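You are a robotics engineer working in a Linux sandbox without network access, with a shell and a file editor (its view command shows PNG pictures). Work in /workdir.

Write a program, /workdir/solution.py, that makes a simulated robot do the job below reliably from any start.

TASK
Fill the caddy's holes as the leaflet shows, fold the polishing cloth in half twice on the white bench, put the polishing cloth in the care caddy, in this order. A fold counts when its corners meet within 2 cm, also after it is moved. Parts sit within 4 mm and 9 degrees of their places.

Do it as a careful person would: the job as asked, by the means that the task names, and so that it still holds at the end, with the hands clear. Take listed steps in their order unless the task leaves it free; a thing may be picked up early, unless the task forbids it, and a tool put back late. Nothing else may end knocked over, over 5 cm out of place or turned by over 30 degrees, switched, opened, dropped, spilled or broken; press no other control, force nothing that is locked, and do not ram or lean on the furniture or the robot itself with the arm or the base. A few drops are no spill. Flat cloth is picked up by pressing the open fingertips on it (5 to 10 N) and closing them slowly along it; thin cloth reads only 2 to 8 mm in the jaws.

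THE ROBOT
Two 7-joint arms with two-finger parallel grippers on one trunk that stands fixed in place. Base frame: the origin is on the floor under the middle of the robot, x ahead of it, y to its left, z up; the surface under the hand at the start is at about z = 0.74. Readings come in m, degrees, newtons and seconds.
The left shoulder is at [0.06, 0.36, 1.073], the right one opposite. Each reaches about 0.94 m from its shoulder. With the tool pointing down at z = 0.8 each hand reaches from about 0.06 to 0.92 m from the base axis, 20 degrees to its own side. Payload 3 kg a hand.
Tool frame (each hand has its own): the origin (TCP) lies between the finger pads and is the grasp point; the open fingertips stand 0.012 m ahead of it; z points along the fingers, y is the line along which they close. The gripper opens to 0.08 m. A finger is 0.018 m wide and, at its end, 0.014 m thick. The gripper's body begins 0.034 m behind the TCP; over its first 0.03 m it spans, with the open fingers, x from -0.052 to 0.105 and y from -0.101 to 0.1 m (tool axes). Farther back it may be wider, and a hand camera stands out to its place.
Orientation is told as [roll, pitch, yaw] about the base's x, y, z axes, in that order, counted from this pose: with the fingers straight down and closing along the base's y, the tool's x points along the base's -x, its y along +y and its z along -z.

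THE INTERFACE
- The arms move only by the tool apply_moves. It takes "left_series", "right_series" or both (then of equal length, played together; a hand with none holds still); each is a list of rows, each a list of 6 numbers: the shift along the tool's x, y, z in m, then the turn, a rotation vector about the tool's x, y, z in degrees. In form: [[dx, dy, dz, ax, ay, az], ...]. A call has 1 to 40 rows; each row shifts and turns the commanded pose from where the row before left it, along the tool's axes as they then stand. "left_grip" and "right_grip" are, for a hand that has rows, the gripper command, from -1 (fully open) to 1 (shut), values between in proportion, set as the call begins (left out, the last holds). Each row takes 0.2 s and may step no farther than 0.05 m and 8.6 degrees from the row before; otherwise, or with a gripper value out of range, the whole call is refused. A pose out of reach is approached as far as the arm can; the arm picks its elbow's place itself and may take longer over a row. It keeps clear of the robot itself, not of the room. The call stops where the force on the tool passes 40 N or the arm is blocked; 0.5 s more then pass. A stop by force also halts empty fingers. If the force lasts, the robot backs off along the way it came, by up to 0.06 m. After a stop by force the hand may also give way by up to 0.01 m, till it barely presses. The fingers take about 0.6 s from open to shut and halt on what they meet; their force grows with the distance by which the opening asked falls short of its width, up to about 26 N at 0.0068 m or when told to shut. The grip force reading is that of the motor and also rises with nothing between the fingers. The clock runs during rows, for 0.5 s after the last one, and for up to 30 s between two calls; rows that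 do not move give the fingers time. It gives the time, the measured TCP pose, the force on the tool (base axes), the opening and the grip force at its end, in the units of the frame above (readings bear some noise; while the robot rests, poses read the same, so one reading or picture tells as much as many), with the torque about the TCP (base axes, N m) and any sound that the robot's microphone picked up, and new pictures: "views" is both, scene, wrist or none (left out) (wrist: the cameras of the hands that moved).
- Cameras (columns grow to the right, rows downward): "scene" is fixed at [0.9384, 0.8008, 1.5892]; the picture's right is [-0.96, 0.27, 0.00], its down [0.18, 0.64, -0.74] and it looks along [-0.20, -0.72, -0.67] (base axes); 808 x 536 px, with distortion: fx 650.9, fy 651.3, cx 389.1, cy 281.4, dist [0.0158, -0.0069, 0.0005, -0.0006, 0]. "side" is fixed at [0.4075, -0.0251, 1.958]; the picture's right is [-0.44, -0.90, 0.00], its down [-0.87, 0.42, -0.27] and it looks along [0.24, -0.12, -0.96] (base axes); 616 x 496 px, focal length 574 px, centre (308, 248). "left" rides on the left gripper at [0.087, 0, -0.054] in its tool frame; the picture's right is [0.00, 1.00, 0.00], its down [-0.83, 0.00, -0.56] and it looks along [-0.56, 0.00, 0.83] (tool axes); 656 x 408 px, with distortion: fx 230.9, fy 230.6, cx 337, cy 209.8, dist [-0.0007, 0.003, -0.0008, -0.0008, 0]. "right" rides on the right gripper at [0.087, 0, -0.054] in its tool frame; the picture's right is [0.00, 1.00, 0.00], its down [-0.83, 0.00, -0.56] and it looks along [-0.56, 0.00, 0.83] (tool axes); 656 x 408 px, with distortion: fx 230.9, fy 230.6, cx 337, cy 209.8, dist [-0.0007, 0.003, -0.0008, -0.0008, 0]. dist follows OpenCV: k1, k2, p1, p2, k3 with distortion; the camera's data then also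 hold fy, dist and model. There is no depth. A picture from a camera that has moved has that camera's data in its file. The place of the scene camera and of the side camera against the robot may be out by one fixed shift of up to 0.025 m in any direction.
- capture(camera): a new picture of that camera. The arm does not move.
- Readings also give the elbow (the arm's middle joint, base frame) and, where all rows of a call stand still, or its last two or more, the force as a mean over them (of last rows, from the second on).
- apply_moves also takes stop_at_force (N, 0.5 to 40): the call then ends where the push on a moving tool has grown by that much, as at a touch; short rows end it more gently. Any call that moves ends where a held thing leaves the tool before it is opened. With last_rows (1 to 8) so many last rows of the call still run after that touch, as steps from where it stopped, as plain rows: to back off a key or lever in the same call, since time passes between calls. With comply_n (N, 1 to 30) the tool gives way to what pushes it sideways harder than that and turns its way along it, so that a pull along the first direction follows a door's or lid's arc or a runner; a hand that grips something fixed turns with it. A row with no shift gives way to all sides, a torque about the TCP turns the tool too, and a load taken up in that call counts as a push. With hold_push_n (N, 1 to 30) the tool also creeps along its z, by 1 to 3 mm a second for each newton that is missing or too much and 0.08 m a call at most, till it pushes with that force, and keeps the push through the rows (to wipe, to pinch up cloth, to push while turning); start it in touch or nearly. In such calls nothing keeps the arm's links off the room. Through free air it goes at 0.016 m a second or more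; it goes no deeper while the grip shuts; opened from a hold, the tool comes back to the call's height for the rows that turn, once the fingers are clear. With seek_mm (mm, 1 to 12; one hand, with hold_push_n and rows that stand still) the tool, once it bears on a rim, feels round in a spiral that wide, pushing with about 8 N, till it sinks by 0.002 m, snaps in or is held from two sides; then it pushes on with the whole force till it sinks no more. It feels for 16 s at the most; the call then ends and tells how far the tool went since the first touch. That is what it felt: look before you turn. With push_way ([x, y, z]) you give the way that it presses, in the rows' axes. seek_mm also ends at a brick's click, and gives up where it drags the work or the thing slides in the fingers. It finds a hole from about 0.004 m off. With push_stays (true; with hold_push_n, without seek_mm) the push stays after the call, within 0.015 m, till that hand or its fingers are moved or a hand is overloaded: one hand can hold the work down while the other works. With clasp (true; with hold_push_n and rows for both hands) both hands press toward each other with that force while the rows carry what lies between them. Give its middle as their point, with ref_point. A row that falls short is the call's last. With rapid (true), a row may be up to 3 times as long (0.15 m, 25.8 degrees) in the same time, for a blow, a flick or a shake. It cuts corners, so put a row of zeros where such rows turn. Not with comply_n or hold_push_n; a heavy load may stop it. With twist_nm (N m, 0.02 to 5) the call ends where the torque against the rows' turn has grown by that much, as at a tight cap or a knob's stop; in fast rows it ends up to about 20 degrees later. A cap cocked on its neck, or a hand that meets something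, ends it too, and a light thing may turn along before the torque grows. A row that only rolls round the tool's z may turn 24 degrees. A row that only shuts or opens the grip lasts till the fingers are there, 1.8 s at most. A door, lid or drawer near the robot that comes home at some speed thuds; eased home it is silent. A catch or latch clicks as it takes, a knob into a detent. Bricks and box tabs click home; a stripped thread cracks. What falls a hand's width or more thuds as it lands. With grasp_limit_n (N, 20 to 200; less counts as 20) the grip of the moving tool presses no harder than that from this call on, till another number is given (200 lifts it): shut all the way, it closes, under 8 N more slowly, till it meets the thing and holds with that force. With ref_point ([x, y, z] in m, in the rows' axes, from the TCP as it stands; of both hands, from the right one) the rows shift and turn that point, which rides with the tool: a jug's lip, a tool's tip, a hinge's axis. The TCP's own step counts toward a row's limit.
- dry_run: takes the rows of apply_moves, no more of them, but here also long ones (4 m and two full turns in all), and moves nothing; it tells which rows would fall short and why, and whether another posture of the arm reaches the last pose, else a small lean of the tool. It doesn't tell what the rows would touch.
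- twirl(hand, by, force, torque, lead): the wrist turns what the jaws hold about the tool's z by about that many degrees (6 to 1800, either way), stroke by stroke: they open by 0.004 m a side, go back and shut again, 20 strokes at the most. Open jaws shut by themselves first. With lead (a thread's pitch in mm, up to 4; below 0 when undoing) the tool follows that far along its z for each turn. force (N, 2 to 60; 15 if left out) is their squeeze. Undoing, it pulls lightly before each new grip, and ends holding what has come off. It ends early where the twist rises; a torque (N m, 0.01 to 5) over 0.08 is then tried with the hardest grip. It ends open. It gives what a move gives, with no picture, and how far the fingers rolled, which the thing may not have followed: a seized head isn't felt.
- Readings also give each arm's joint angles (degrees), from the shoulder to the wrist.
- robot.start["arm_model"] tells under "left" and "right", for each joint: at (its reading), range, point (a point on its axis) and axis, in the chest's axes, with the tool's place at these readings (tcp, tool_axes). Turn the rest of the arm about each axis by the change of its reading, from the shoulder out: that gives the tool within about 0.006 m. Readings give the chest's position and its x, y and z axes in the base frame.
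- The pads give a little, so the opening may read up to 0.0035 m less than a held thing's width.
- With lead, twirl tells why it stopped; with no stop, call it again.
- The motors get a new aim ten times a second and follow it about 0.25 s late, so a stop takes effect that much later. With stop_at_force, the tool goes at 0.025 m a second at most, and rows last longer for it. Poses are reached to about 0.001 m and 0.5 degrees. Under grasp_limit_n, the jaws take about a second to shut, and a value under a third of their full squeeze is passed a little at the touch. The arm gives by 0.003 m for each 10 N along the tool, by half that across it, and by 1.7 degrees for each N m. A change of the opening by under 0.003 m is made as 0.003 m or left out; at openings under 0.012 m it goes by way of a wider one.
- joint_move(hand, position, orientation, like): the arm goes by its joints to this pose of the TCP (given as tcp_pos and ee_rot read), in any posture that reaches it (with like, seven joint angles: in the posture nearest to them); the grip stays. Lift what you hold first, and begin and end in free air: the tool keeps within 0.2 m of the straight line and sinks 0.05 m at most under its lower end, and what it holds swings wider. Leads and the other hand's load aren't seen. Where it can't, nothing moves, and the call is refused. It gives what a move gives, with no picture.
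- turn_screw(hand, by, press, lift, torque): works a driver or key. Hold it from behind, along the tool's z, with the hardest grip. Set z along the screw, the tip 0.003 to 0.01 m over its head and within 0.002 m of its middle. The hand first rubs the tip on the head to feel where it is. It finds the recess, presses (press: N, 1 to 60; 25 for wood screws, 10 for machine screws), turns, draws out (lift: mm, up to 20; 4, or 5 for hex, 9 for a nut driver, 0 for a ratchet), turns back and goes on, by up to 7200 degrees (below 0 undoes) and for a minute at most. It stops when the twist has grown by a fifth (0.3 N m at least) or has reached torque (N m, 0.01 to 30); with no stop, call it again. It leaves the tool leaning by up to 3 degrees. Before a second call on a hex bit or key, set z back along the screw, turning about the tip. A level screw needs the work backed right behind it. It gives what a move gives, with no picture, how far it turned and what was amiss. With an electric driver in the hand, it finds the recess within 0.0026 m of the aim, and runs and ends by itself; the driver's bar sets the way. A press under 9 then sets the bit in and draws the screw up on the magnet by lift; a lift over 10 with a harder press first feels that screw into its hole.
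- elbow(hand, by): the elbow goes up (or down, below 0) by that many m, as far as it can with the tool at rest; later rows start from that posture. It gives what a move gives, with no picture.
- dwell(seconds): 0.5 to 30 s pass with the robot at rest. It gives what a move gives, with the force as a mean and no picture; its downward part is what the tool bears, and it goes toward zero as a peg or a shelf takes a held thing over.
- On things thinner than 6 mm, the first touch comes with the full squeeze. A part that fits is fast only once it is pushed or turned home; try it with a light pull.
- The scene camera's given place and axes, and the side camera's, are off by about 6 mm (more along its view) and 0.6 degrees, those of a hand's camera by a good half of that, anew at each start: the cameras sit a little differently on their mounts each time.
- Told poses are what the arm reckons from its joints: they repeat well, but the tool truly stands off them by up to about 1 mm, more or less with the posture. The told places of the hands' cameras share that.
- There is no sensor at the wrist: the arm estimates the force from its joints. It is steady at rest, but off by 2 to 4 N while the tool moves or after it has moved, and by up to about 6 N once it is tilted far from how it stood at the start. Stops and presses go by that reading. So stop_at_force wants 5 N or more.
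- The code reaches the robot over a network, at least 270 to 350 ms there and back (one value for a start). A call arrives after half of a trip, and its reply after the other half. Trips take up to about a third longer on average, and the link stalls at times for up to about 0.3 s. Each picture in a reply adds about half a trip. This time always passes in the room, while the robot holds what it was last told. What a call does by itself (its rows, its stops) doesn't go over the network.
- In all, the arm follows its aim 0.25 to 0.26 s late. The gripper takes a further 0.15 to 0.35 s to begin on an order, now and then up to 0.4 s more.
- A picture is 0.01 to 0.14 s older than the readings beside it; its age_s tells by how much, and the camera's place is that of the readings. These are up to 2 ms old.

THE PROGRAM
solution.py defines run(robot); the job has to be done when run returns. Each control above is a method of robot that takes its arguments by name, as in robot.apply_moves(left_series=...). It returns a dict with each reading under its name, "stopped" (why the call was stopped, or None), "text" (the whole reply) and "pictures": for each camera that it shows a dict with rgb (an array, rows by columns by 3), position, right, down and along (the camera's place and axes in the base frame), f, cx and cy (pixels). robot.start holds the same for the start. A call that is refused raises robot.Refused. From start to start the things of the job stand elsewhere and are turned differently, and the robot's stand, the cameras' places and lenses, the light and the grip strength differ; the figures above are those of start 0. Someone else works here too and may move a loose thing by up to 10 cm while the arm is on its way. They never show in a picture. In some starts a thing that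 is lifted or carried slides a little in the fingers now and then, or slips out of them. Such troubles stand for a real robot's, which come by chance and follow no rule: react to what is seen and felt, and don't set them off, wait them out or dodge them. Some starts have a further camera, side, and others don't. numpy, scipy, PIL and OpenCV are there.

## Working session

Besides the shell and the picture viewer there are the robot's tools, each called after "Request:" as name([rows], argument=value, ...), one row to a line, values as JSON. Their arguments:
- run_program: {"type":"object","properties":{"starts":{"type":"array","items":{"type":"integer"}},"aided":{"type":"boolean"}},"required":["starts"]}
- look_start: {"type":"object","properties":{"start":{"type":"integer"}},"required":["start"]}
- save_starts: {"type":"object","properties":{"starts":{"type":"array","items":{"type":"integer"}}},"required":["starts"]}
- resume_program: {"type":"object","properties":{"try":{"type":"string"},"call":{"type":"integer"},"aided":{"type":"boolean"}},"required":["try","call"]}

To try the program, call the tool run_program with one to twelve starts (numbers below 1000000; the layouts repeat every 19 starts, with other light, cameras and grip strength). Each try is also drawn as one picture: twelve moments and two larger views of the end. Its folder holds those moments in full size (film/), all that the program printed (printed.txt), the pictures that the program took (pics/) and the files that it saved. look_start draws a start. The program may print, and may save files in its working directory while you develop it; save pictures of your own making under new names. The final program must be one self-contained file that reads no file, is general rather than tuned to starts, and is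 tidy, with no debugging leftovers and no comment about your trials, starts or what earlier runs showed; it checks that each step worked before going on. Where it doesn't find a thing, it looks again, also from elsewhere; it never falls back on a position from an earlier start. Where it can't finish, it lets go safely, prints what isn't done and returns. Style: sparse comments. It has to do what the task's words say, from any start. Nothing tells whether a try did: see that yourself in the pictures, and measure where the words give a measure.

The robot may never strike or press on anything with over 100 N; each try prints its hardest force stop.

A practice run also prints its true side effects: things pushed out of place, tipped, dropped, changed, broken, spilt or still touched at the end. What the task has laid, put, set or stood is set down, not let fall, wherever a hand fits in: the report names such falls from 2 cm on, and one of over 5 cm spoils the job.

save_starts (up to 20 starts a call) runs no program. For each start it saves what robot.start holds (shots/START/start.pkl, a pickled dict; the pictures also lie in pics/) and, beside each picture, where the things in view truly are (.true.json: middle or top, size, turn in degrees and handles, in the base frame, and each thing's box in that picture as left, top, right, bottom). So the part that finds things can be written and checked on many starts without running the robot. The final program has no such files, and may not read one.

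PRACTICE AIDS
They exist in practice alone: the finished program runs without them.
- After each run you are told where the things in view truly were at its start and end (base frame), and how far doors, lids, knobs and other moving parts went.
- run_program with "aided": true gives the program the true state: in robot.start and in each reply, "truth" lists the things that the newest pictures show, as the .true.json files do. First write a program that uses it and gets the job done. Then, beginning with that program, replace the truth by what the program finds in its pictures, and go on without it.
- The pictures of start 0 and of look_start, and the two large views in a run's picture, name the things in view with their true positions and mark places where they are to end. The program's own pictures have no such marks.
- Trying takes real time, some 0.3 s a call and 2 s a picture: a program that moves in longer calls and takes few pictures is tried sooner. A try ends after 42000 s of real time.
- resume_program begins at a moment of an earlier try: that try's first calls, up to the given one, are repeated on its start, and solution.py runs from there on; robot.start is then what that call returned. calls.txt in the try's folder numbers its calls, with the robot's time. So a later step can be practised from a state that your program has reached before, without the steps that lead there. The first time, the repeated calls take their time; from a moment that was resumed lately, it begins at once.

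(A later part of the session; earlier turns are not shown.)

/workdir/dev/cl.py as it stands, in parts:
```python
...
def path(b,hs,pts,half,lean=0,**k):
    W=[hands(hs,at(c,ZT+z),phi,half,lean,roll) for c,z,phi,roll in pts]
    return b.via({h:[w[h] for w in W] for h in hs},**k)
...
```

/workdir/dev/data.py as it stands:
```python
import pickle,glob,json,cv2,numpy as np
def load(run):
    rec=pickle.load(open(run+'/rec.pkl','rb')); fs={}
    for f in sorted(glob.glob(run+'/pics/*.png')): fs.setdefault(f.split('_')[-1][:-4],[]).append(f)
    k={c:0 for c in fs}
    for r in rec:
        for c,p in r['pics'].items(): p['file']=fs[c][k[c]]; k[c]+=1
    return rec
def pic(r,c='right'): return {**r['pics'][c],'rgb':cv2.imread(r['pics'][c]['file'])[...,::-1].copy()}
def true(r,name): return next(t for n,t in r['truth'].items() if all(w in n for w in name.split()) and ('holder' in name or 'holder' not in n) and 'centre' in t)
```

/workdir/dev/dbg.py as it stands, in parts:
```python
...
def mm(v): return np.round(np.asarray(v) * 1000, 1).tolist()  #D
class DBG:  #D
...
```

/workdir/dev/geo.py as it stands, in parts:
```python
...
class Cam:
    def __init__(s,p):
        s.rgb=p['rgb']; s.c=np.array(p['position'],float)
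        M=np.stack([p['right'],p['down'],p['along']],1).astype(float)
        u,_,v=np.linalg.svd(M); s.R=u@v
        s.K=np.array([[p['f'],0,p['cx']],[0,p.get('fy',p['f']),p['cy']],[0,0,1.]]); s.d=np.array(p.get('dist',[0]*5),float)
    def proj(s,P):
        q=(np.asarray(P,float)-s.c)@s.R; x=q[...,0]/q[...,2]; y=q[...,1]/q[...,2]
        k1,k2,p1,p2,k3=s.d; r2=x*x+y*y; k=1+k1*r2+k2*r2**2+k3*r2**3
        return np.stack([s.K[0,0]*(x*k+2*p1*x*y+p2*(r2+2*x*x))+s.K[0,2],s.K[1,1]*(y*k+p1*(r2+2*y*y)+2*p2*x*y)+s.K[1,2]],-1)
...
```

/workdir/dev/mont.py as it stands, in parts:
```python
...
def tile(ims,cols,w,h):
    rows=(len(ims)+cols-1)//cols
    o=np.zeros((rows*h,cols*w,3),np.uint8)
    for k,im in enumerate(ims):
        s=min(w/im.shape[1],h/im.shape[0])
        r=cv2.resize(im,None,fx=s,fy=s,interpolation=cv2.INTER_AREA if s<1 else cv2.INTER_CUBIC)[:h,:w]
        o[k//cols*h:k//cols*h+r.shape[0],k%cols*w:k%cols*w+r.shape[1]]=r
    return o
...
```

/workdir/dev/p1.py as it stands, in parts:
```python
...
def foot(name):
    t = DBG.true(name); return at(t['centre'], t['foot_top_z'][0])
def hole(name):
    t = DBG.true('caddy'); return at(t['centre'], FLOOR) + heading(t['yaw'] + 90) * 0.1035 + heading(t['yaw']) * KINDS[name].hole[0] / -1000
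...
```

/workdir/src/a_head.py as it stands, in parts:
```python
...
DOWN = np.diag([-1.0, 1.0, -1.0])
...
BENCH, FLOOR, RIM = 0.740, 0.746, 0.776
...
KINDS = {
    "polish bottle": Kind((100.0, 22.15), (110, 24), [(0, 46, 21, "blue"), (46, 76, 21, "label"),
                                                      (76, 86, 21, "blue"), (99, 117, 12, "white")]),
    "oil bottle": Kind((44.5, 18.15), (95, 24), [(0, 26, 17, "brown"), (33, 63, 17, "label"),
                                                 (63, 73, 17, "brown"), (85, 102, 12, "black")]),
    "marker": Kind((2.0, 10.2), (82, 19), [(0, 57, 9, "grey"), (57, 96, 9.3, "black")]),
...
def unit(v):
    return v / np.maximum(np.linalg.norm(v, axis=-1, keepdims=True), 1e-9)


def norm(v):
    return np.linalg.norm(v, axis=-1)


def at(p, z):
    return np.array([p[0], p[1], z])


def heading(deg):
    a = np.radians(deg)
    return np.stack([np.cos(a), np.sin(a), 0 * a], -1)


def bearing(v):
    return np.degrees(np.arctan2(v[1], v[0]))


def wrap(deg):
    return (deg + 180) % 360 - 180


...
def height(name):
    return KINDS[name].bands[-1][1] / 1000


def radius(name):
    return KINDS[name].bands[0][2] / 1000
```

View /workdir/v/a.png

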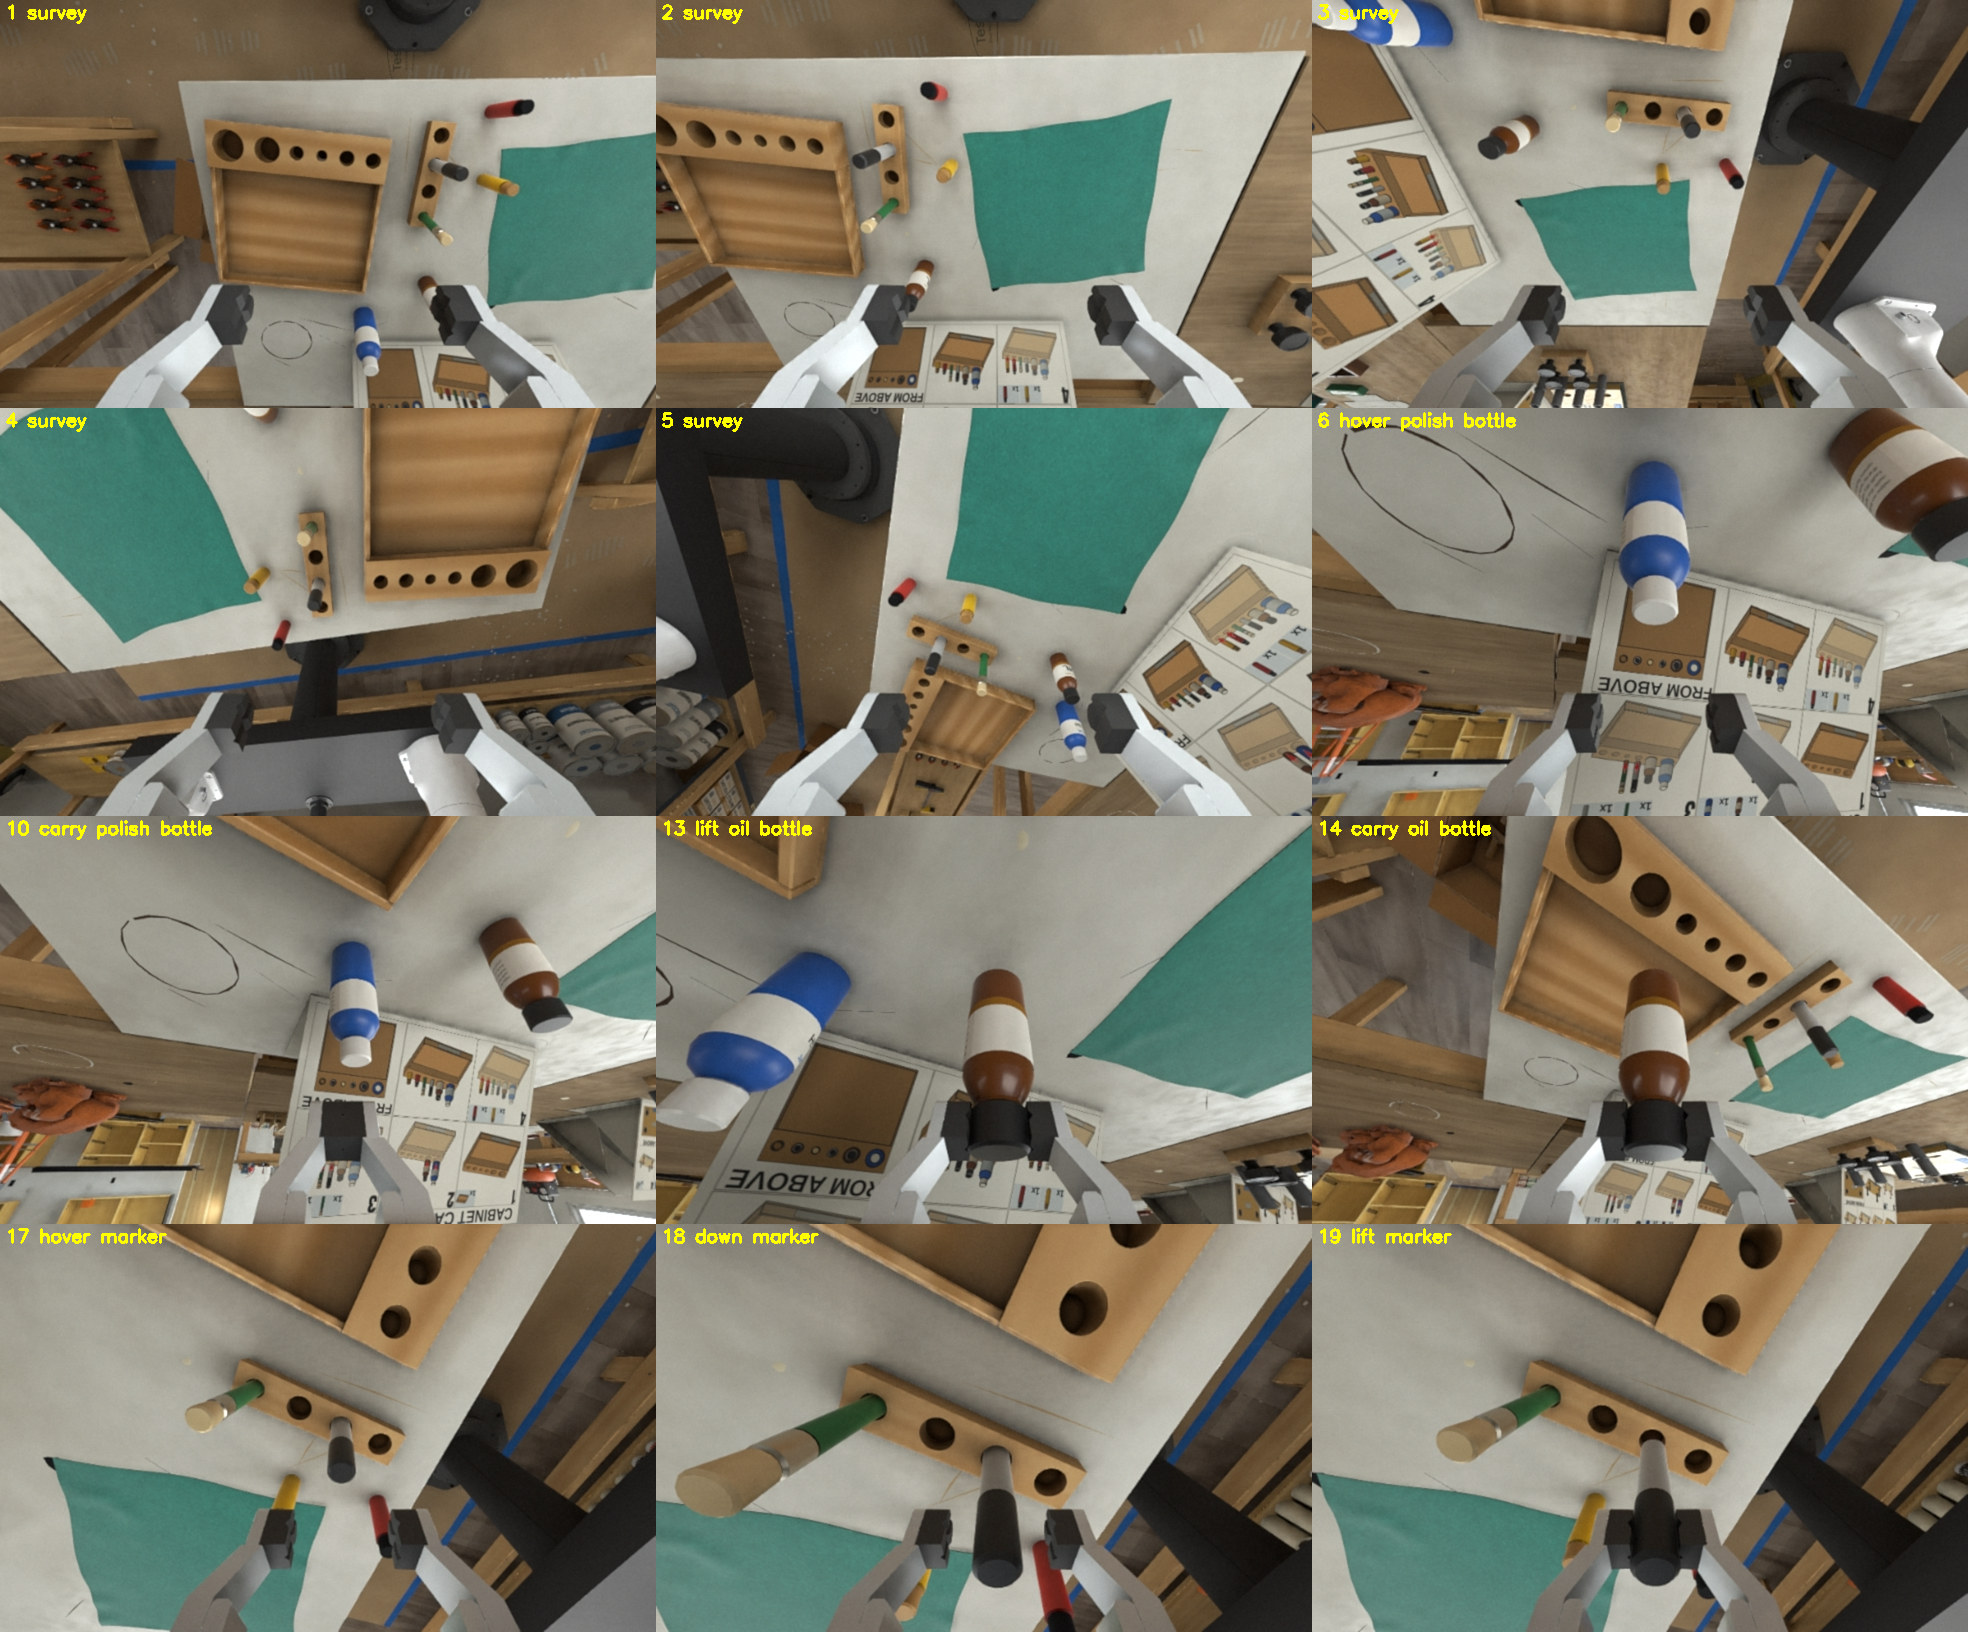

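```bash
cd /workdir; cat > dev/col.py <<'E'
import sys; sys.path.insert(0,'/workdir/dev')
from data import *; from geo import Cam
exec(open('/workdir/src/a_head.py').read())
np.set_printoptions(precision=2,suppress=True,linewidth=200)
S={}
def white(c):
    g=np.stack(np.meshgrid(np.arange(.3,.95,.01),np.arange(-.5,.45,.01),[.74]),-1).reshape(-1,3); v=samp(c,g)
    v=v[(v.max(1)<1.35*v.min(1))]; v=v[v[:,1]>np.percentile(v[:,1],40)]; return np.median(v,0)
def samp(c,P):
    uv=c.proj(P).round().astype(int); ok=(uv[:,0]>0)&(uv[:,0]<656)&(uv[:,1]>0)&(uv[:,1]<280)&((P-c.c)@c.R[:,2]>0.02); uv=uv[ok]; return c.rgb[uv[:,1],uv[:,0]].astype(float)
def feat(v,w):
    l=np.log(v/w+0.04); return np.c_[l[:,0]-l[:,1],l[:,2]-l[:,1],l.max(1)]
for s in range(190,200):
    rec=load(f'/workdir/runs/019_start{s}'); W=np.array([white(Cam(pic(r))) for r in rec[1:6]]); w=np.median(W,0); print(s,w,W[:,1])
    for r in rec:
        if not r['tag'].startswith(('hover','survey')): continue
        c=Cam(pic(r))
        def add(k,P):
            v=samp(c,P)
            if len(v)>3: S.setdefault(k,[]).append(np.median(feat(v,w),0))
        t=true(r,'caddy'); g=np.random.randn(50,3)*[.03,.03,0]
        add('tray',at(t['centre'],.746)+g); add('cloth',at(true(r,'cloth')['centre'],.741)+g); add('row',at(t['centre'],.776)+heading(t['yaw']+90)*.122+heading(t['yaw'])*g[:,:1])
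        if r['tag']=='survey':
            for k in KINDS.values(): add('hole',at(t['centre'],.776)+heading(t['yaw']+90)*.1035-heading(t['yaw'])*k.hole[0]/1000+g*.1)
        for n,k in KINDS.items():
            t=true(r,n); f=at(t['centre'],t['foot_top_z'][0])
            if t['tilt']>3 or norm(f-c.c)>.3 or f[2]>.747: continue
            a=bearing(c.c-f)
            for h0,h1,rad,col in k.bands:
                h0=max(h0,16) if n in('marker','brush') else h0
                add(col+' '+n[:3],np.array([f+Z*h/1000+heading(a+d)*rad/1000 for h in np.linspace(h0+.25*(h1-h0),h1-.25*(h1-h0),5) for d in(-20,0,20)]))
            add('top '+n[:3],f+Z*height(n)+g*.05)
for k,v in sorted(S.items()): v=np.array(v); print(k,len(v),*np.percentile(v,[12,50,88],axis=0).T)
E
python dev/col.py
```

```text
190 [192. 187. 170.] [182. 194. 168. 194. 187.]
191 [164. 168. 162.] [168. 170. 167. 170. 162.]
192 [145. 147. 143.] [138. 147. 139. 153. 149.]
193 [160. 156. 138.] [170. 157. 144. 156. 150.]
194 [141. 136. 126.] [130. 137. 143. 136. 129.]
195 [164. 158. 146.] [139. 170. 156. 170. 158.]
196 [174. 176. 169.] [165. 177. 178. 176. 165.]
197 [184. 182. 170.] [175. 200. 182. 189. 175.]
198 [178. 162. 143.] [155. 162. 163. 185. 162.]
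199 [169.5 166.  156. ] [166. 183. 158. 163. 169.]
black mar 13 [0.04 0.07 0.1 ] [-0.1  -0.07  0.  ] [-1.53 -1.35 -1.15]
black oil 19 [-0.01  0.02  0.08] [-0.05 -0.01  0.03] [-1.57 -1.33 -1.12]
black red 26 [-0.02  0.07  0.43] [-0.07  0.02  0.08] [-2.22 -1.79 -1.28]
blue pol 22 [-0.57 -0.4  -0.06] [0.14 0.55 0.62] [-0.42 -0.12  0.04]
brown oil 41 [0.15 0.37 0.47] [-0.47 -0.29 -0.1 ] [-1.   -0.64 -0.24]
cloth 72 [-0.76 -0.58 -0.43] [-0.05 -0.04 -0.02] [-0.41 -0.34 -0.25]
cream bru 24 [0.09 0.12 0.17] [-0.26 -0.22 -0.18] [-0.21  0.03  0.19]
green bru 25 [-0.64 -0.6  -0.39] [-0.47 -0.43 -0.4 ] [-0.79 -0.65 -0.46]
grey mar 13 [0.01 0.03 0.09] [-0.07 -0.02  0.03] [-0.6  -0.33 -0.1 ]
hole 209 [0.26 0.31 0.36] [-0.54 -0.44 -0.37] [-1.75 -1.22 -0.73]
label oil 21 [0.01 0.02 0.06] [-0.06 -0.01  0.  ] [-0.35  0.06  0.27]
label pol 11 [-0.    0.01  0.02] [-0.01  0.    0.01] [0.02 0.14 0.28]
red red 27 [0.59 0.87 1.03] [-0.17 -0.1  -0.02] [-0.54 -0.4  -0.  ]
row 64 [0.06 0.26 0.28] [-0.43 -0.39 -0.11] [-0.33 -0.16 -0.08]
tan yel 29 [0.24 0.27 0.3 ] [-0.73 -0.47 -0.44] [-0.4  -0.22 -0.01]
top bru 23 [0.08 0.1  0.11] [-0.23 -0.21 -0.17] [-0.06  0.05  0.1 ]
top mar 12 [-0.02 -0.01 -0.  ] [0.03 0.04 0.05] [-1.19 -1.02 -0.73]
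top oil 19 [-0.02 -0.    0.03] [-0.02  0.01  0.06] [-1.48 -1.31 -0.88]
top pol 11 [-0.01 -0.   -0.  ] [0.02 0.02 0.03] [0.   0.09 0.18]
top red 25 [-0.06 -0.03 -0.01] [0.02 0.07 0.1 ] [-1.85 -1.62 -1.46]
top yel 29 [0.22 0.25 0.27] [-0.43 -0.41 -0.32] [-0.22 -0.13 -0.02]
tray 67 [0.24 0.26 0.28] [-0.4  -0.37 -0.34] [-0.26 -0.16 -0.09]
white pol 11 [-0.    0.    0.02] [-0.    0.03  0.03] [-0.06  0.18  0.32]
yellow yel 32 [0.19 0.23 0.26] [-1.35 -1.   -0.71] [-0.28 -0.09  0.12]
```

```bash
cd /workdir; cat > src/b_view.py <<'E'


# Mean and spread of log(red/green), log(blue/green) and log brightness, against the bench's white.
COLOURS = {
    "blue": (-0.45, 0.55, -0.2, 0.25, 0.25, 0.7), "brown": (0.40, -0.28, -0.75, 0.14, 0.17, 0.55),
    "black": (0.02, 0.02, -1.7, 0.14, 0.15, 0.65), "label": (0.01, -0.01, 0.0, 0.08, 0.09, 0.45),
    "white": (0.0, 0.02, 0.1, 0.07, 0.08, 0.4), "grey": (0.02, 0.0, -0.35, 0.07, 0.08, 0.35),
    "green": (-0.58, -0.43, -0.65, 0.25, 0.18, 0.55), "cream": (0.12, -0.22, 0.0, 0.07, 0.10, 0.35),
    "red": (0.92, -0.1, -0.4, 0.28, 0.2, 0.6), "yellow": (0.23, -1.1, -0.1, 0.14, 0.33, 0.55),
    "tan": (0.26, -0.43, -0.2, 0.08, 0.13, 0.4), "hole": (0.31, -0.44, -1.5, 0.16, 0.25, 0.65),
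}


def grid(*axes):
    return np.stack(np.meshgrid(*axes, indexing="ij"), -1)


def sample(image, uv):
    flat = uv.reshape(-1, 2).astype(np.float32)
    padded = np.resize(flat, (-(-len(flat) // 1024), 1024, 2))
    values = cv2.remap(image, padded, None, cv2.INTER_LINEAR)
    return values.reshape(-1, *image.shape[2:])[:len(flat)].reshape(uv.shape[:-1] + image.shape[2:])


class View:
    """A picture with its camera; `fix` is that camera's mounting error, shared between its views."""

    def __init__(self, picture, fix, tool=None, opening=0.08):
        self.fix, self.tool, self.cache = fix, tool, {}
        self.given = np.array(picture["position"], float)
        self.axes = Rot.from_matrix(np.array([picture[k] for k in ("right", "down", "along")]).T).as_matrix()
        self.f = np.array([picture["f"], picture.get("fy", picture["f"])])
        self.middle = np.array([picture["cx"], picture["cy"]])
        self.dist = np.array(picture.get("dist", np.zeros(5)), float)
        rgb = picture["rgb"].astype(np.float32)
        self.free = np.zeros(rgb.shape[:2], np.float32)
        self.free[3:-3, 3:-3] = 1
        if tool is not None:
            for side in (-1, 1):
                corners = [[x, side * (opening / 2 + y), z] for x in (-0.011, 0.011)
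                           for y, z in ((-0.001, 0.013), (0.016, 0.013), (-0.001, -0.012), (0.004, -0.05), (0.032, -0.05))]
                outline = cv2.convexHull(self.project(tool[0] + corners @ tool[1].T).astype(np.int32))
                cv2.fillConvexPoly(self.free, outline, 0)
        spots = self.project(grid(np.arange(0.3, 1.0, 0.008), np.arange(-0.5, 0.5, 0.008), [BENCH]))
        seen = sample(rgb, spots)[self.sees(spots)]
        seen = seen[seen.max(1) < 1.38 * seen.min(1)]
        white = np.median(seen[seen[:, 1] >= np.percentile(seen[:, 1], 40)], 0) if len(seen) > 30 else np.full(3, 160)
        self.rgb = (rgb / white).astype(np.float32)
        log = np.log(cv2.GaussianBlur(self.rgb, (0, 0), 0.6) + 0.04)
        self.tone = np.dstack([log[..., 0] - log[..., 1], log[..., 2] - log[..., 1], log.max(2)])

    def place(self, fix=None):
        fix = self.fix if fix is None else fix
        return self.given + self.axes @ fix[:3], self.axes @ Rot.from_rotvec(fix[3:]).as_matrix()

    def project(self, points, fix=None):
        eye, axes = self.place(fix)
        q = (points - eye) @ axes
        x, y = (np.clip(q[..., i] / np.maximum(q[..., 2], 1e-4), -2.5, 2.5) for i in (0, 1))
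        k1, k2, p1, p2, k3 = self.dist
        r2 = x * x + y * y
        k = 1 + r2 * (k1 + r2 * (k2 + r2 * k3))
        bent = [x * k + 2 * p1 * x * y + p2 * (r2 + 2 * x * x), y * k + 2 * p2 * x * y + p1 * (r2 + 2 * y * y)]
        return np.where(q[..., 2:] > 0.01, np.stack(bent, -1) * self.f + self.middle, -99)

    def rays(self, uv):
        flat = cv2.undistortPoints(((uv - self.middle) / self.f).reshape(-1, 1, 2), np.eye(3), self.dist)[:, 0]
        return unit(np.c_[flat, np.ones(len(flat))] @ self.place()[1].T)

    def sees(self, uv):
        return sample(self.free, uv) > 0.99

    def like(self, colour):
        if colour not in self.cache:
            mean, spread = np.float32(COLOURS[colour]).reshape(2, 3)
            self.cache[colour] = np.exp(-0.25 * (((self.tone - mean) / spread) ** 2).sum(2)) * self.free
        return self.cache[colour]


def from_above(views, image_of, points):
    """Mean of an image over the views that see each point, and the number of those views."""
    total, count = 0, 0
    for view in views:
        uv = view.project(points)
        seen = view.sees(uv)
        total, count = total + sample(image_of(view), uv) * seen, count + seen
    return (total / np.maximum(count, 1)).astype(np.float32), count


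def hole_place(caddy, name, z=RIM):
    """The caddy's pose is x, y and the bearing from its middle to the row of holes."""
    return at(caddy, z) + heading(caddy[2]) * 0.1035 + heading(caddy[2] + 90) * KINDS[name].hole[0] / 1000


def rough_caddy(views, empty):
    cell = 0.003
    points = grid(np.arange(0.15, 1.1, cell), np.arange(-0.8, 0.3, cell), [RIM])[:, :, 0]
    wood, count = from_above(views, lambda v: v.like("tan"), points)
    dark = from_above(views, lambda v: v.like("hole"), points)[0]
    wood, dark = (wood + dark - 0.5) * (count > 0), (dark - wood) * (count > 0)
    span = np.arange(-60, 61) * cell
    local = grid(span, span, [0.0])[:, :, 0]
    best = (-np.inf, None)
    for yaw in np.arange(-180, 180, 2.0):
        beyond = np.maximum(abs(local @ heading(yaw)) - 0.133, abs(local @ heading(yaw + 90)) - 0.13)
        inside, outside = (beyond < 0) & (beyond > -0.02), (beyond > 0.008) & (beyond < 0.025)
        score = cv2.filter2D(wood.astype(np.float32), -1, np.float32(inside / inside.sum() - outside / outside.sum()))
        holes = np.zeros(beyond.shape, np.float32)
        for name in empty:
            gap = norm(local - hole_place((0, 0, yaw), name, 0)) - KINDS[name].hole[1] / 1000
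            disc, ring = gap < -0.001, (gap > 0.002) & (gap < 0.008)
            holes += (disc / disc.sum() - ring / ring.sum()) / (len(empty) + 2)
        score += cv2.filter2D(dark.astype(np.float32), -1, holes)
        i = np.unravel_index(score.argmax(), score.shape)
        best = max(best, (score[i], [*points[i][:2], yaw]), key=lambda b: b[0])
    return np.array(best[1]) if best[0] > 0.3 else None


def spot_hole(view, guess, r, within):
    """Pixel of the middle of an empty hole near the guess, or None."""
    around = heading(np.arange(0, 360, 10.0))
    eye = view.place()[0]
    if eye[2] - RIM < 0.45 * norm(eye - guess):
        return None
    lip = 1.2 * norm(eye - guess) / view.f[0]
    for reach in (within, within / 4, within / 16):
        span = np.linspace(-reach, reach, 13)
        tries = guess + grid(span, span, [0.0]).reshape(-1, 1, 3)
        inner, outer = (view.project(tries + around * (r + d)) for d in (-lip, lip))
        step = np.clip(sample(view.tone, outer)[..., 2] - sample(view.tone, inner)[..., 2], -0.3, 0.7)
        step *= np.minimum(2 * sample(view.like("tan"), view.project(tries + around * (r + 2 * lip))), 1)
        i = step.mean(1).argmax()
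        guess = tries[i, 0]
    return view.project(guess) if (step[i] > 0.12).mean() > 0.7 and view.sees(inner[i]).mean() > 0.8 else None


def fit_caddy(sightings, caddy, fix=None):
    """Caddy pose from hole sightings (view, name, pixel); with `fix`, the camera's mounting too."""
    def misses(x):
        mount = x[3:] if fix is not None else None
        seen = [(v.project(hole_place(x, n), mount) - uv) / (0.3 + 0.12 / norm(v.given - hole_place(x, n)))
                for v, n, uv in sightings]
        return np.concatenate(seen + [[(x[2] - caddy[2]) / 2], x[3:] / np.repeat([0.004, 0.007], 3)[:len(x) - 3]])

    start = np.r_[caddy, [] if fix is None else fix]
    x = least_squares(misses, start, loss="soft_l1", x_scale=np.where(np.arange(len(start)) == 2, 1, 0.004)).x
    DBG.res = misses(x)[:2 * len(sightings)]  #D
    if fix is not None:
        fix[:] = x[3:]
    return x[:3]
E
cat > dev/v1.py <<'E'
import sys,time; sys.path.insert(0,'/workdir/dev')
from data import *
exec(''.join(open('/workdir/'+f).read() for f in ['src/a_head.py','dev/dbg.py','src/b_view.py']))
def tool(r,h='right'): return np.array(r[h+'_tcp_pos']),Rot.from_euler('xyz',r[h+'_ee_rot'],degrees=True).as_matrix()@DOWN
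def mk(r,fix,h='right'): return View(pic(r,h),fix,tool(r,h),r[h+'_grip_width'])
def calib(rec):
    fix=np.zeros(6); V=[mk(r,fix) for r in rec if r['tag'] in('start','survey')]
    c=rough_caddy(V,list(KINDS)); c0=c
    for within in (.008,.003):
        S=[(v,n,spot_hole(v,hole_place(c,n),k.hole[1]/1000,within)) for v in V for n,k in KINDS.items()]; S=[s for s in S if s[2] is not None]
        c=fit_caddy(S,c,fix)
    return fix,V,c,c0,S
if __name__=='__main__':
  for run in sys.argv[1:]:
    rec=load(run); t0=time.time(); fix,V,c,c0,S=calib(rec); t=true(rec[5],'caddy')
    print(run[-3:],mm(c0[:2]-t['centre'][:2]),mm(c[:2]-t['centre'][:2]),round(wrap(c[2]-90-t['yaw']),1),len(S),'rms %.2f'%DBG.res.std(),mm(fix),'%.1fs'%(time.time()-t0))
    empty=list(KINDS); out=[]
    for r in rec[6:]:
        if r['tag'].startswith('carry') and r['right_grip_width']>.005:
            n=r['tag'][6:]; v=mk(r,fix); g=hole_place(c,n); uv=spot_hole(v,g,KINDS[n].hole[1]/1000,.004)
            if uv is None: out.append(None); continue
            d=v.rays(uv)[0]; e=v.place()[0]; out.append(mm((e+d*(RIM-e[2])/d[2]-g)[:2]))
    print('    ',out)
E
python dev/v1.py runs/019_start19*
```

```text
190 [-2.0, 0.0] [-0.2, -0.1] 0.3 36 rms 0.63 [1.3, -0.6, 2.1, 0.6, -2.4, -2.6] 4.0s
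     [None, None, [0.8, 0.1], [0.0, -0.7], None, [-0.8, -0.6]]
191 [-5.0, 3.0] [-1.0, 0.2] -0.1 31 rms 0.59 [-2.8, 2.8, 0.6, -5.4, 6.8, 2.3] 4.1s
     [[0.5, -0.2], [-0.1, -1.4], [-0.8, -0.1], [0.3, 0.3], [-0.1, -0.4], [-0.0, 2.1]]
192 [-3.0, 3.0] [-1.3, 1.6] -0.3 33 rms 0.65 [-2.3, 2.6, -3.9, 0.2, 8.1, -4.5] 4.2s
     [[-0.2, -0.6], [0.2, -0.7], [0.1, -1.5], [-0.3, -0.7], None, None]
193 [-4.0, -2.0] [-1.7, -0.6] 0.1 26 rms 0.50 [0.2, 2.8, 4.2, -0.0, 0.6, 1.1] 4.1s
     [[0.6, 0.0], [0.0, 0.3], [-0.3, -0.5], [0.3, 1.0], [-0.2, 1.0]]
194 [-1.0, 4.0] [0.3, -1.1] 0.5 22 rms 0.30 [0.7, -0.2, 2.3, -4.7, -1.7, 4.1] 4.1s
     [[-0.6, -1.4], [-1.2, -0.0], [0.6, -0.5], [-2.2, 0.3], [-2.2, 1.4], [-0.8, -0.2]]
195 [-3.0, 2.0] [-1.2, -0.1] -0.0 32 rms 0.45 [-0.6, 3.7, -9.8, 3.3, 5.5, 0.5] 4.2s
     [[0.0, 0.0], [-0.2, 0.5], [-0.5, -0.6], [0.0, -0.1], [-0.5, 0.5], [0.3, 1.2]]
196 [-3.0, 5.0] [0.7, 0.8] -0.3 24 rms 0.44 [-0.2, 0.1, -4.8, 2.6, -3.2, -5.0] 4.2s
     [[-1.0, 1.5], [-2.1, 1.3], [-1.1, 1.5], [-1.3, 1.2], [-2.4, 1.6], [0.0, 1.2]]
197 [2.0, 4.0] [-0.1, -0.3] -0.2 26 rms 0.67 [-2.1, 0.1, -2.6, 3.9, -8.1, 4.5] 4.0s
     [[-0.2, 0.2], [1.3, 0.5], [0.8, 2.1], [1.9, 1.3]]
198 [-5.0, 0.0] [-2.3, -0.5] 0.5 34 rms 0.49 [2.9, 4.0, -1.5, 2.4, 2.0, -4.7] 4.1s
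     [None, None, [0.5, 0.3], [0.9, -0.3], [0.9, -0.3], [1.2, 1.4]]
199 [-1.0, 2.0] [-1.1, -1.3] -0.3 28 rms 0.60 [-0.7, 3.1, -5.6, -1.7, -1.1, -7.2] 4.2s
     [[1.1, 0.2], [2.4, 0.2], [0.1, 0.3], [-0.5, 0.0], [0.4, 1.0], [-0.0, 0.9]]
```

```bash
cd /workdir; cat > src/b2_parts.py <<'E'


def side_frame(view, feet, axes):
    eye = view.place()[0] - feet
    toward = unit(eye - (eye * axes).sum(-1, keepdims=True) * axes)
    return eye, toward, np.cross(axes, toward)


def colour_fit(view, name, feet, axes):
    """How well the colours match a part at each pose (foot, axis), and the share of it in view."""
    bands = KINDS[name].bands
    marks = [(h, r, turn, colour, 0.3 if colour in ("label", "white", "grey") else 1.0)
             for lo, hi, r, colour in bands for h in np.linspace(lo, hi, 5 if hi - lo > 30 else 3)[1:-1] for turn in (-0.6, 0.6)]
    h, r, turn, colours, weight = (np.array(column) for column in zip(*marks))
    eye, toward, across = side_frame(view, feet, axes)
    points = (feet[:, None] + axes[:, None] * h[:, None] / 1000
              + (toward[:, None] * np.cos(turn)[:, None] + across[:, None] * np.sin(turn)[:, None]) * r[:, None] / 1000)
    uv = view.project(points)
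    match = sum(sample(view.like(c), uv[:, colours == c]) @ weight[colours == c] for c in set(colours))
    return match / weight.sum(), view.sees(uv) @ weight / weight.sum()


def outline_fit(view, name, feet, axes, blur):
    """Contrast across the part's outline and band edges; blur is the half step in pixels."""
    bands = KINDS[name].bands
    eye, toward, across = side_frame(view, feet, axes)
    along = (eye * axes).sum(-1)
    total = 0
    for lo, hi, r, colour in bands:
        r, last = r / 1000, hi == bands[-1][1]
        cos = np.minimum(r / np.maximum((eye * toward).sum(-1), 1e-6), 1)[:, None]
        points, ways = [], []
        for side in (-1, 1):
            out = toward * cos + side * across * np.sqrt(1 - cos ** 2)
            for h in np.linspace(lo, hi, 2 + max(2, int(hi - lo) // 8))[1:-1]:
                points.append(feet + axes * h / 1000 + out * r)
                ways.append(out)
        for h, sign in ((lo, -1), (hi, 1)):
            open_end = (last if sign > 0 else lo == 0) & (sign * (along - h / 1000) > 0)
            if h == bands[2 % len(bands)][1] and not last:
                continue
            for turn in np.linspace(-1.1, 1.1, 7):
                out = np.where(open_end[:, None], -1, 1) * toward * np.cos(turn) + across * np.sin(turn)
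                points.append(feet + axes * h / 1000 + out * r)
                ways.append(np.where(open_end[:, None], out, sign * axes))
        points, ways = np.stack(points, 1), np.stack(ways, 1)
        uv = view.project(points)
        step = unit(view.project(points + ways * 0.001) - uv) * blur
        contrast = norm(sample(view.rgb, uv + step) - sample(view.rgb, uv - step))
        inside = sample(view.like(colour), uv - step * (1 + 1 / blur))
        total = total + (contrast / (contrast + 0.4) * np.sqrt(inside) * view.sees(uv + step)).sum(1)
    return total


def climb(score, start, spread, rounds=7, count=120):
    """Seek the best score near the start by ever narrower random tries."""
    rng = np.random.default_rng(0)
    best, scale = np.array(start, float), 1.0
    for _ in range(rounds):
        tries = best + rng.normal(size=(count, len(best))) * spread * scale
        tries[0] = best
        scores = score(tries, scale)
        best, scale = tries[np.argsort(scores)[-max(3, count // 20):]].mean(0), scale * 0.6
    return best


def agreement(views, name, feet, axes):
    match, seen = np.sum([colour_fit(v, name, feet, axes) for v in views], 0)
    return match / (seen + 0.3)


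def refine_part(views, name, foot, axis, within=0.004):
    """Best pose near the given one, and how well its colours agree with the views."""
    upright = axis[2] > 0.99
    half = height(name) / 2
    side = X if upright else unit(np.cross(Z, axis))

    def poses(x):
        if upright:
            return np.c_[x, np.full(len(x), foot[2])], np.tile(Z, (len(x), 1))
        axes = unit(axis + (side * x[:, 3:4] + np.cross(axis, side) * x[:, 4:5]) / half)
        return x[:, :3] - axes * half, axes

    def score(x, scale):
        feet, axes = poses(x)
        sunk = np.maximum(BENCH + radius(name) * norm(axes[:, :2]) - np.minimum(feet[:, 2], (feet + axes * half)[:, 2]), 0)
        return sum(outline_fit(v, name, feet, axes, max(1.0, 0.7 * within * scale * v.f[0] / norm(v.given - foot)))
                   + 12 * scale * colour_fit(v, name, feet, axes)[0] for v in views) - 3000 * sunk

    start = foot[:2] if upright else np.r_[foot + axis * half, 0, 0]
    x = climb(score, start, within, *((7, 60) if upright else (9, 250)))
    feet, axes = poses(x[None])
    return feet[0], axes[0], agreement(views, name, feet, axes)[0]


def seek_part(views, name, box, lying=False, taken=()):
    """Best pose of a part within the box (x0, x1, y0, y1), away from the taken spots."""
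    step = 0.008 if lying else 0.004
    spots = grid(np.arange(box[0], box[1], step), np.arange(box[2], box[3], step), [0.0]).reshape(-1, 3)
    if lying:
        colour = KINDS[name].bands[name == "marker"][3]
        levels = [spots + Z * (BENCH + radius(name) + dz) for dz in (0.0, 0.014, 0.03)]
        middles = np.vstack([s[np.argsort(from_above(views, lambda v: v.like(colour), s)[0])[-150:]] for s in levels])
        band = np.mean(KINDS[name].bands[name == "marker"][:2]) / 1000
        ways = unit(np.vstack([heading(np.arange(0, 360, 10.0)) + Z * rise for rise in (0, -0.25, 0.25)]))
        axes = np.tile(ways, (len(middles), 1))
        feet = np.repeat(middles, len(ways), 0) - axes * band
        keep = np.minimum(feet[:, 2], feet[:, 2] + axes[:, 2] * height(name)) > BENCH + radius(name) - 0.008
    else:
        feet = spots + Z * (FLOOR if name in ("marker", "brush") else BENCH)
        axes, keep = np.tile(Z, (len(feet), 1)), np.ones(len(feet), bool)
    for spot in taken:
        keep &= norm((feet + axes * height(name) / 2 - spot)[:, :2]) > 0.016
    feet, axes = feet[keep], axes[keep]
    scores = agreement(views, name, feet, axes)
    found = []
    for _ in range(3):
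        i = scores.argmax()
        found.append(refine_part(views, name, feet[i], axes[i], step * 0.7))
        scores[(norm(feet - feet[i]) < 0.02) & (axes @ axes[i] > 0.9)] = -1
    DBG.alt = sorted(round(float(f[2]), 2) for f in found)  #D
    return max(found, key=lambda f: f[2])
E
cat > dev/v2.py <<'E'
from v1 import *
exec(open('/workdir/src/b2_parts.py').read())
def tfoot(r,n): t=true(r,n); return at(t['centre'],t['foot_top_z'][0])
if __name__=='__main__':
  for run in sys.argv[1:]:
    rec=load(run); fix,V,c,c0,S=calib(rec); t0=time.time(); taken=[]; out=[]
    for n in KINDS:
        f,a,s=seek_part(V,n,(.3,1.0,-.55,.35),taken=taken); taken.append(f); o=f"{n[:3]} {mm((f-tfoot(rec[5],n))[:2])} {DBG.alt[:0:-1]}"
        r=next(r for r in rec if r['tag']=='hover '+n); v=mk(r,fix); f2,_,s2=refine_part([v],n,f,a); R=tool(r)[1]; e=f2-tfoot(r,n)
        out.append(o+f" h{mm([e@unit(at(R[:,0],0)),e@R[:,1]])} {s2:.2f} L{r['right_ee_rot'][1]:.0f}")
    print(run[-3:],'%.1fs'%(time.time()-t0)); print('   '+'\n   '.join(' | '.join(out[i:i+2]) for i in (0,2,4)))
E
python dev/v2.py runs/019_start19*
```

```text
190 6.0s
   pol [4.3, 1.1] [0.83, 0.72] h[-3.4, 1.2] 0.70 L-24 | oil [2.6, 1.2] [0.73, 0.57] h[-2.8, 1.5] 0.60 L-24
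   mar [-256.0, 86.7] [0.67, 0.67] h[-123.5, 236.4] 0.45 L24 | bru [0.9, 0.9] [0.65, 0.26] h[-0.4, 1.0] 0.70 L-12
   red [0.7, 0.9] [0.65, 0.63] h[-0.1, 0.7] 0.67 L-32 | yel [1.3, 0.7] [0.74, 0.45] h[-2.1, 1.1] 0.67 L-12
191 5.5s
   pol [2.8, -0.3] [0.72, 0.69] h[-2.4, 0.9] 0.67 L0 | oil [1.8, 1.3] [0.76, 0.48] h[-1.2, 0.3] 0.48 L24
   mar [-281.6, 126.7] [0.69, 0.57] h[31.1, 308.5] 0.00 L-12 | bru [0.5, 0.1] [0.71, 0.3] h[-1.6, 0.4] 0.64 L12
   red [0.4, 0.6] [0.64, 0.6] h[-2.4, 0.5] 0.39 L36 | yel [-0.9, 0.8] [0.84, 0.45] h[-1.7, 0.2] 0.64 L0
192 5.7s
   pol [1.2, 1.9] [0.66, 0.58] h[-1.1, -0.1] 0.67 L0 | oil [1.1, 2.2] [0.71, 0.49] h[-0.5, -0.8] 0.52 L12
   mar [-181.7, 96.5] [0.66, 0.65] h[-29.6, 205.8] 0.60 L-12 | bru [-0.9, 1.4] [0.59, 0.27] h[-0.6, 0.5] 0.61 L-12
   red [-1.3, 0.5] [0.44, 0.41] h[-1.6, 0.2] 0.50 L-0 | yel [-0.6, 1.7] [0.66, 0.45] h[0.2, -1.2] 0.62 L-32
193 6.0s
   pol [1.3, -0.6] [0.68, 0.67] h[-2.4, 0.4] 0.69 L0 | oil [1.4, -1.2] [0.66, 0.48] h[-2.4, -0.0] 0.58 L-24
   mar [-265.5, 96.2] [0.64, 0.61] h[142.5, 245.4] 0.00 L0 | bru [-0.1, -0.8] [0.63, 0.3] h[-0.9, 0.0] 0.56 L-12
   red [0.5, -0.3] [0.69, 0.56] h[-1.2, 0.7] 0.32 L36 | yel [0.6, -1.1] [0.83, 0.48] h[-0.6, -0.4] 0.73 L-12
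194 5.7s
   pol [3.4, 1.9] [0.65, 0.61] h[-1.7, -0.1] 0.62 L-12 | oil [2.4, 0.6] [0.64, 0.47] h[-1.2, -1.5] 0.53 L12
   mar [-295.2, 212.7] [0.67, 0.66] h[28.7, 363.8] 0.00 L-12 | bru [0.8, 0.9] [0.6, 0.51] h[-1.0, -0.0] 0.65 L12
   red [0.9, 0.6] [0.59, 0.54] h[0.4, -0.3] 0.34 L36 | yel [0.9, 0.1] [0.7, 0.47] h[0.3, -2.2] 0.51 L0
195 5.6s
   pol [2.1, 0.8] [0.74, 0.71] h[-2.1, 0.3] 0.61 L12 | oil [2.4, 0.1] [0.72, 0.49] h[-1.9, 0.1] 0.46 L12
   mar [-252.8, -19.7] [0.64, 0.64] h[178.2, 182.3] 0.00 L-12 | bru [-0.3, 0.5] [0.62, 0.26] h[-2.0, -0.4] 0.66 L-12
   red [0.6, 0.9] [0.63, 0.53] h[-1.0, 1.2] 0.67 L-32 | yel [0.3, 0.6] [0.74, 0.47] h[-0.8, 0.1] 0.57 L0
196 5.4s
   pol [1.0, 0.3] [0.62, 0.59] h[-1.3, 0.7] 0.69 L0 | oil [2.0, 1.1] [0.67, 0.53] h[-1.0, 2.1] 0.57 L-12
   mar [-0.4, 0.5] [0.69, 0.64] h[-2.6, 2.3] 0.68 L-12 | bru [-0.4, 0.7] [0.64, 0.24] h[-1.8, 1.6] 0.74 L-12
   red [1.1, 0.7] [0.7, 0.66] h[-2.9, -0.1] 0.29 L36 | yel [-0.4, -0.1] [0.72, 0.44] h[-0.9, 1.1] 0.67 L0
197 5.7s
   pol [14.1, 3.2] [0.84, 0.82] h[-1.4, -0.4] 0.69 L-24 | oil [3.6, -0.4] [0.73, 0.45] h[-1.5, 0.0] 0.64 L-12
   mar [-280.7, 194.8] [0.67, 0.65] h[-279.0, 199.2] 0.00 L12 | bru [0.1, -0.1] [0.63, 0.43] h[-2.8, -1.0] 0.55 L12
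   red [-0.8, 1.5] [0.61, 0.58] h[-2.6, -0.6] 0.25 L36 | yel [0.6, 1.6] [0.69, 0.45] h[-3.1, 0.1] 0.44 L36
198 5.9s
   pol [1.3, 2.8] [0.8, 0.72] h[-3.1, 0.8] 0.53 L-32 | oil [-0.3, 1.4] [0.71, 0.47] h[-0.7, -1.2] 0.51 L-32
   mar [-268.0, 14.1] [0.65, 0.65] h[78.4, 258.2] 0.00 L-12 | bru [-0.0, 0.2] [0.63, 0.56] h[-1.2, 0.1] 0.58 L-12
   red [-1.4, 0.7] [0.58, 0.58] h[-1.6, -1.1] 0.34 L36 | yel [-1.6, 1.5] [0.74, 0.57] h[-0.3, 0.0] 0.63 L0
199 5.7s
   pol [2.6, 0.3] [0.83, 0.76] h[-1.6, 0.4] 0.71 L-12 | oil [1.9, -0.4] [0.79, 0.47] h[-1.3, 0.6] 0.52 L-12
   mar [-0.5, -0.2] [0.69, 0.68] h[-1.8, -0.3] 0.61 L12 | bru [0.2, 0.7] [0.66, 0.28] h[-2.7, 0.7] 0.69 L12
   red [0.8, 0.7] [0.62, 0.56] h[-1.4, 0.4] 0.32 L36 | yel [-0.7, 1.0] [0.8, 0.44] h[-0.6, -0.2] 0.62 L-0
```

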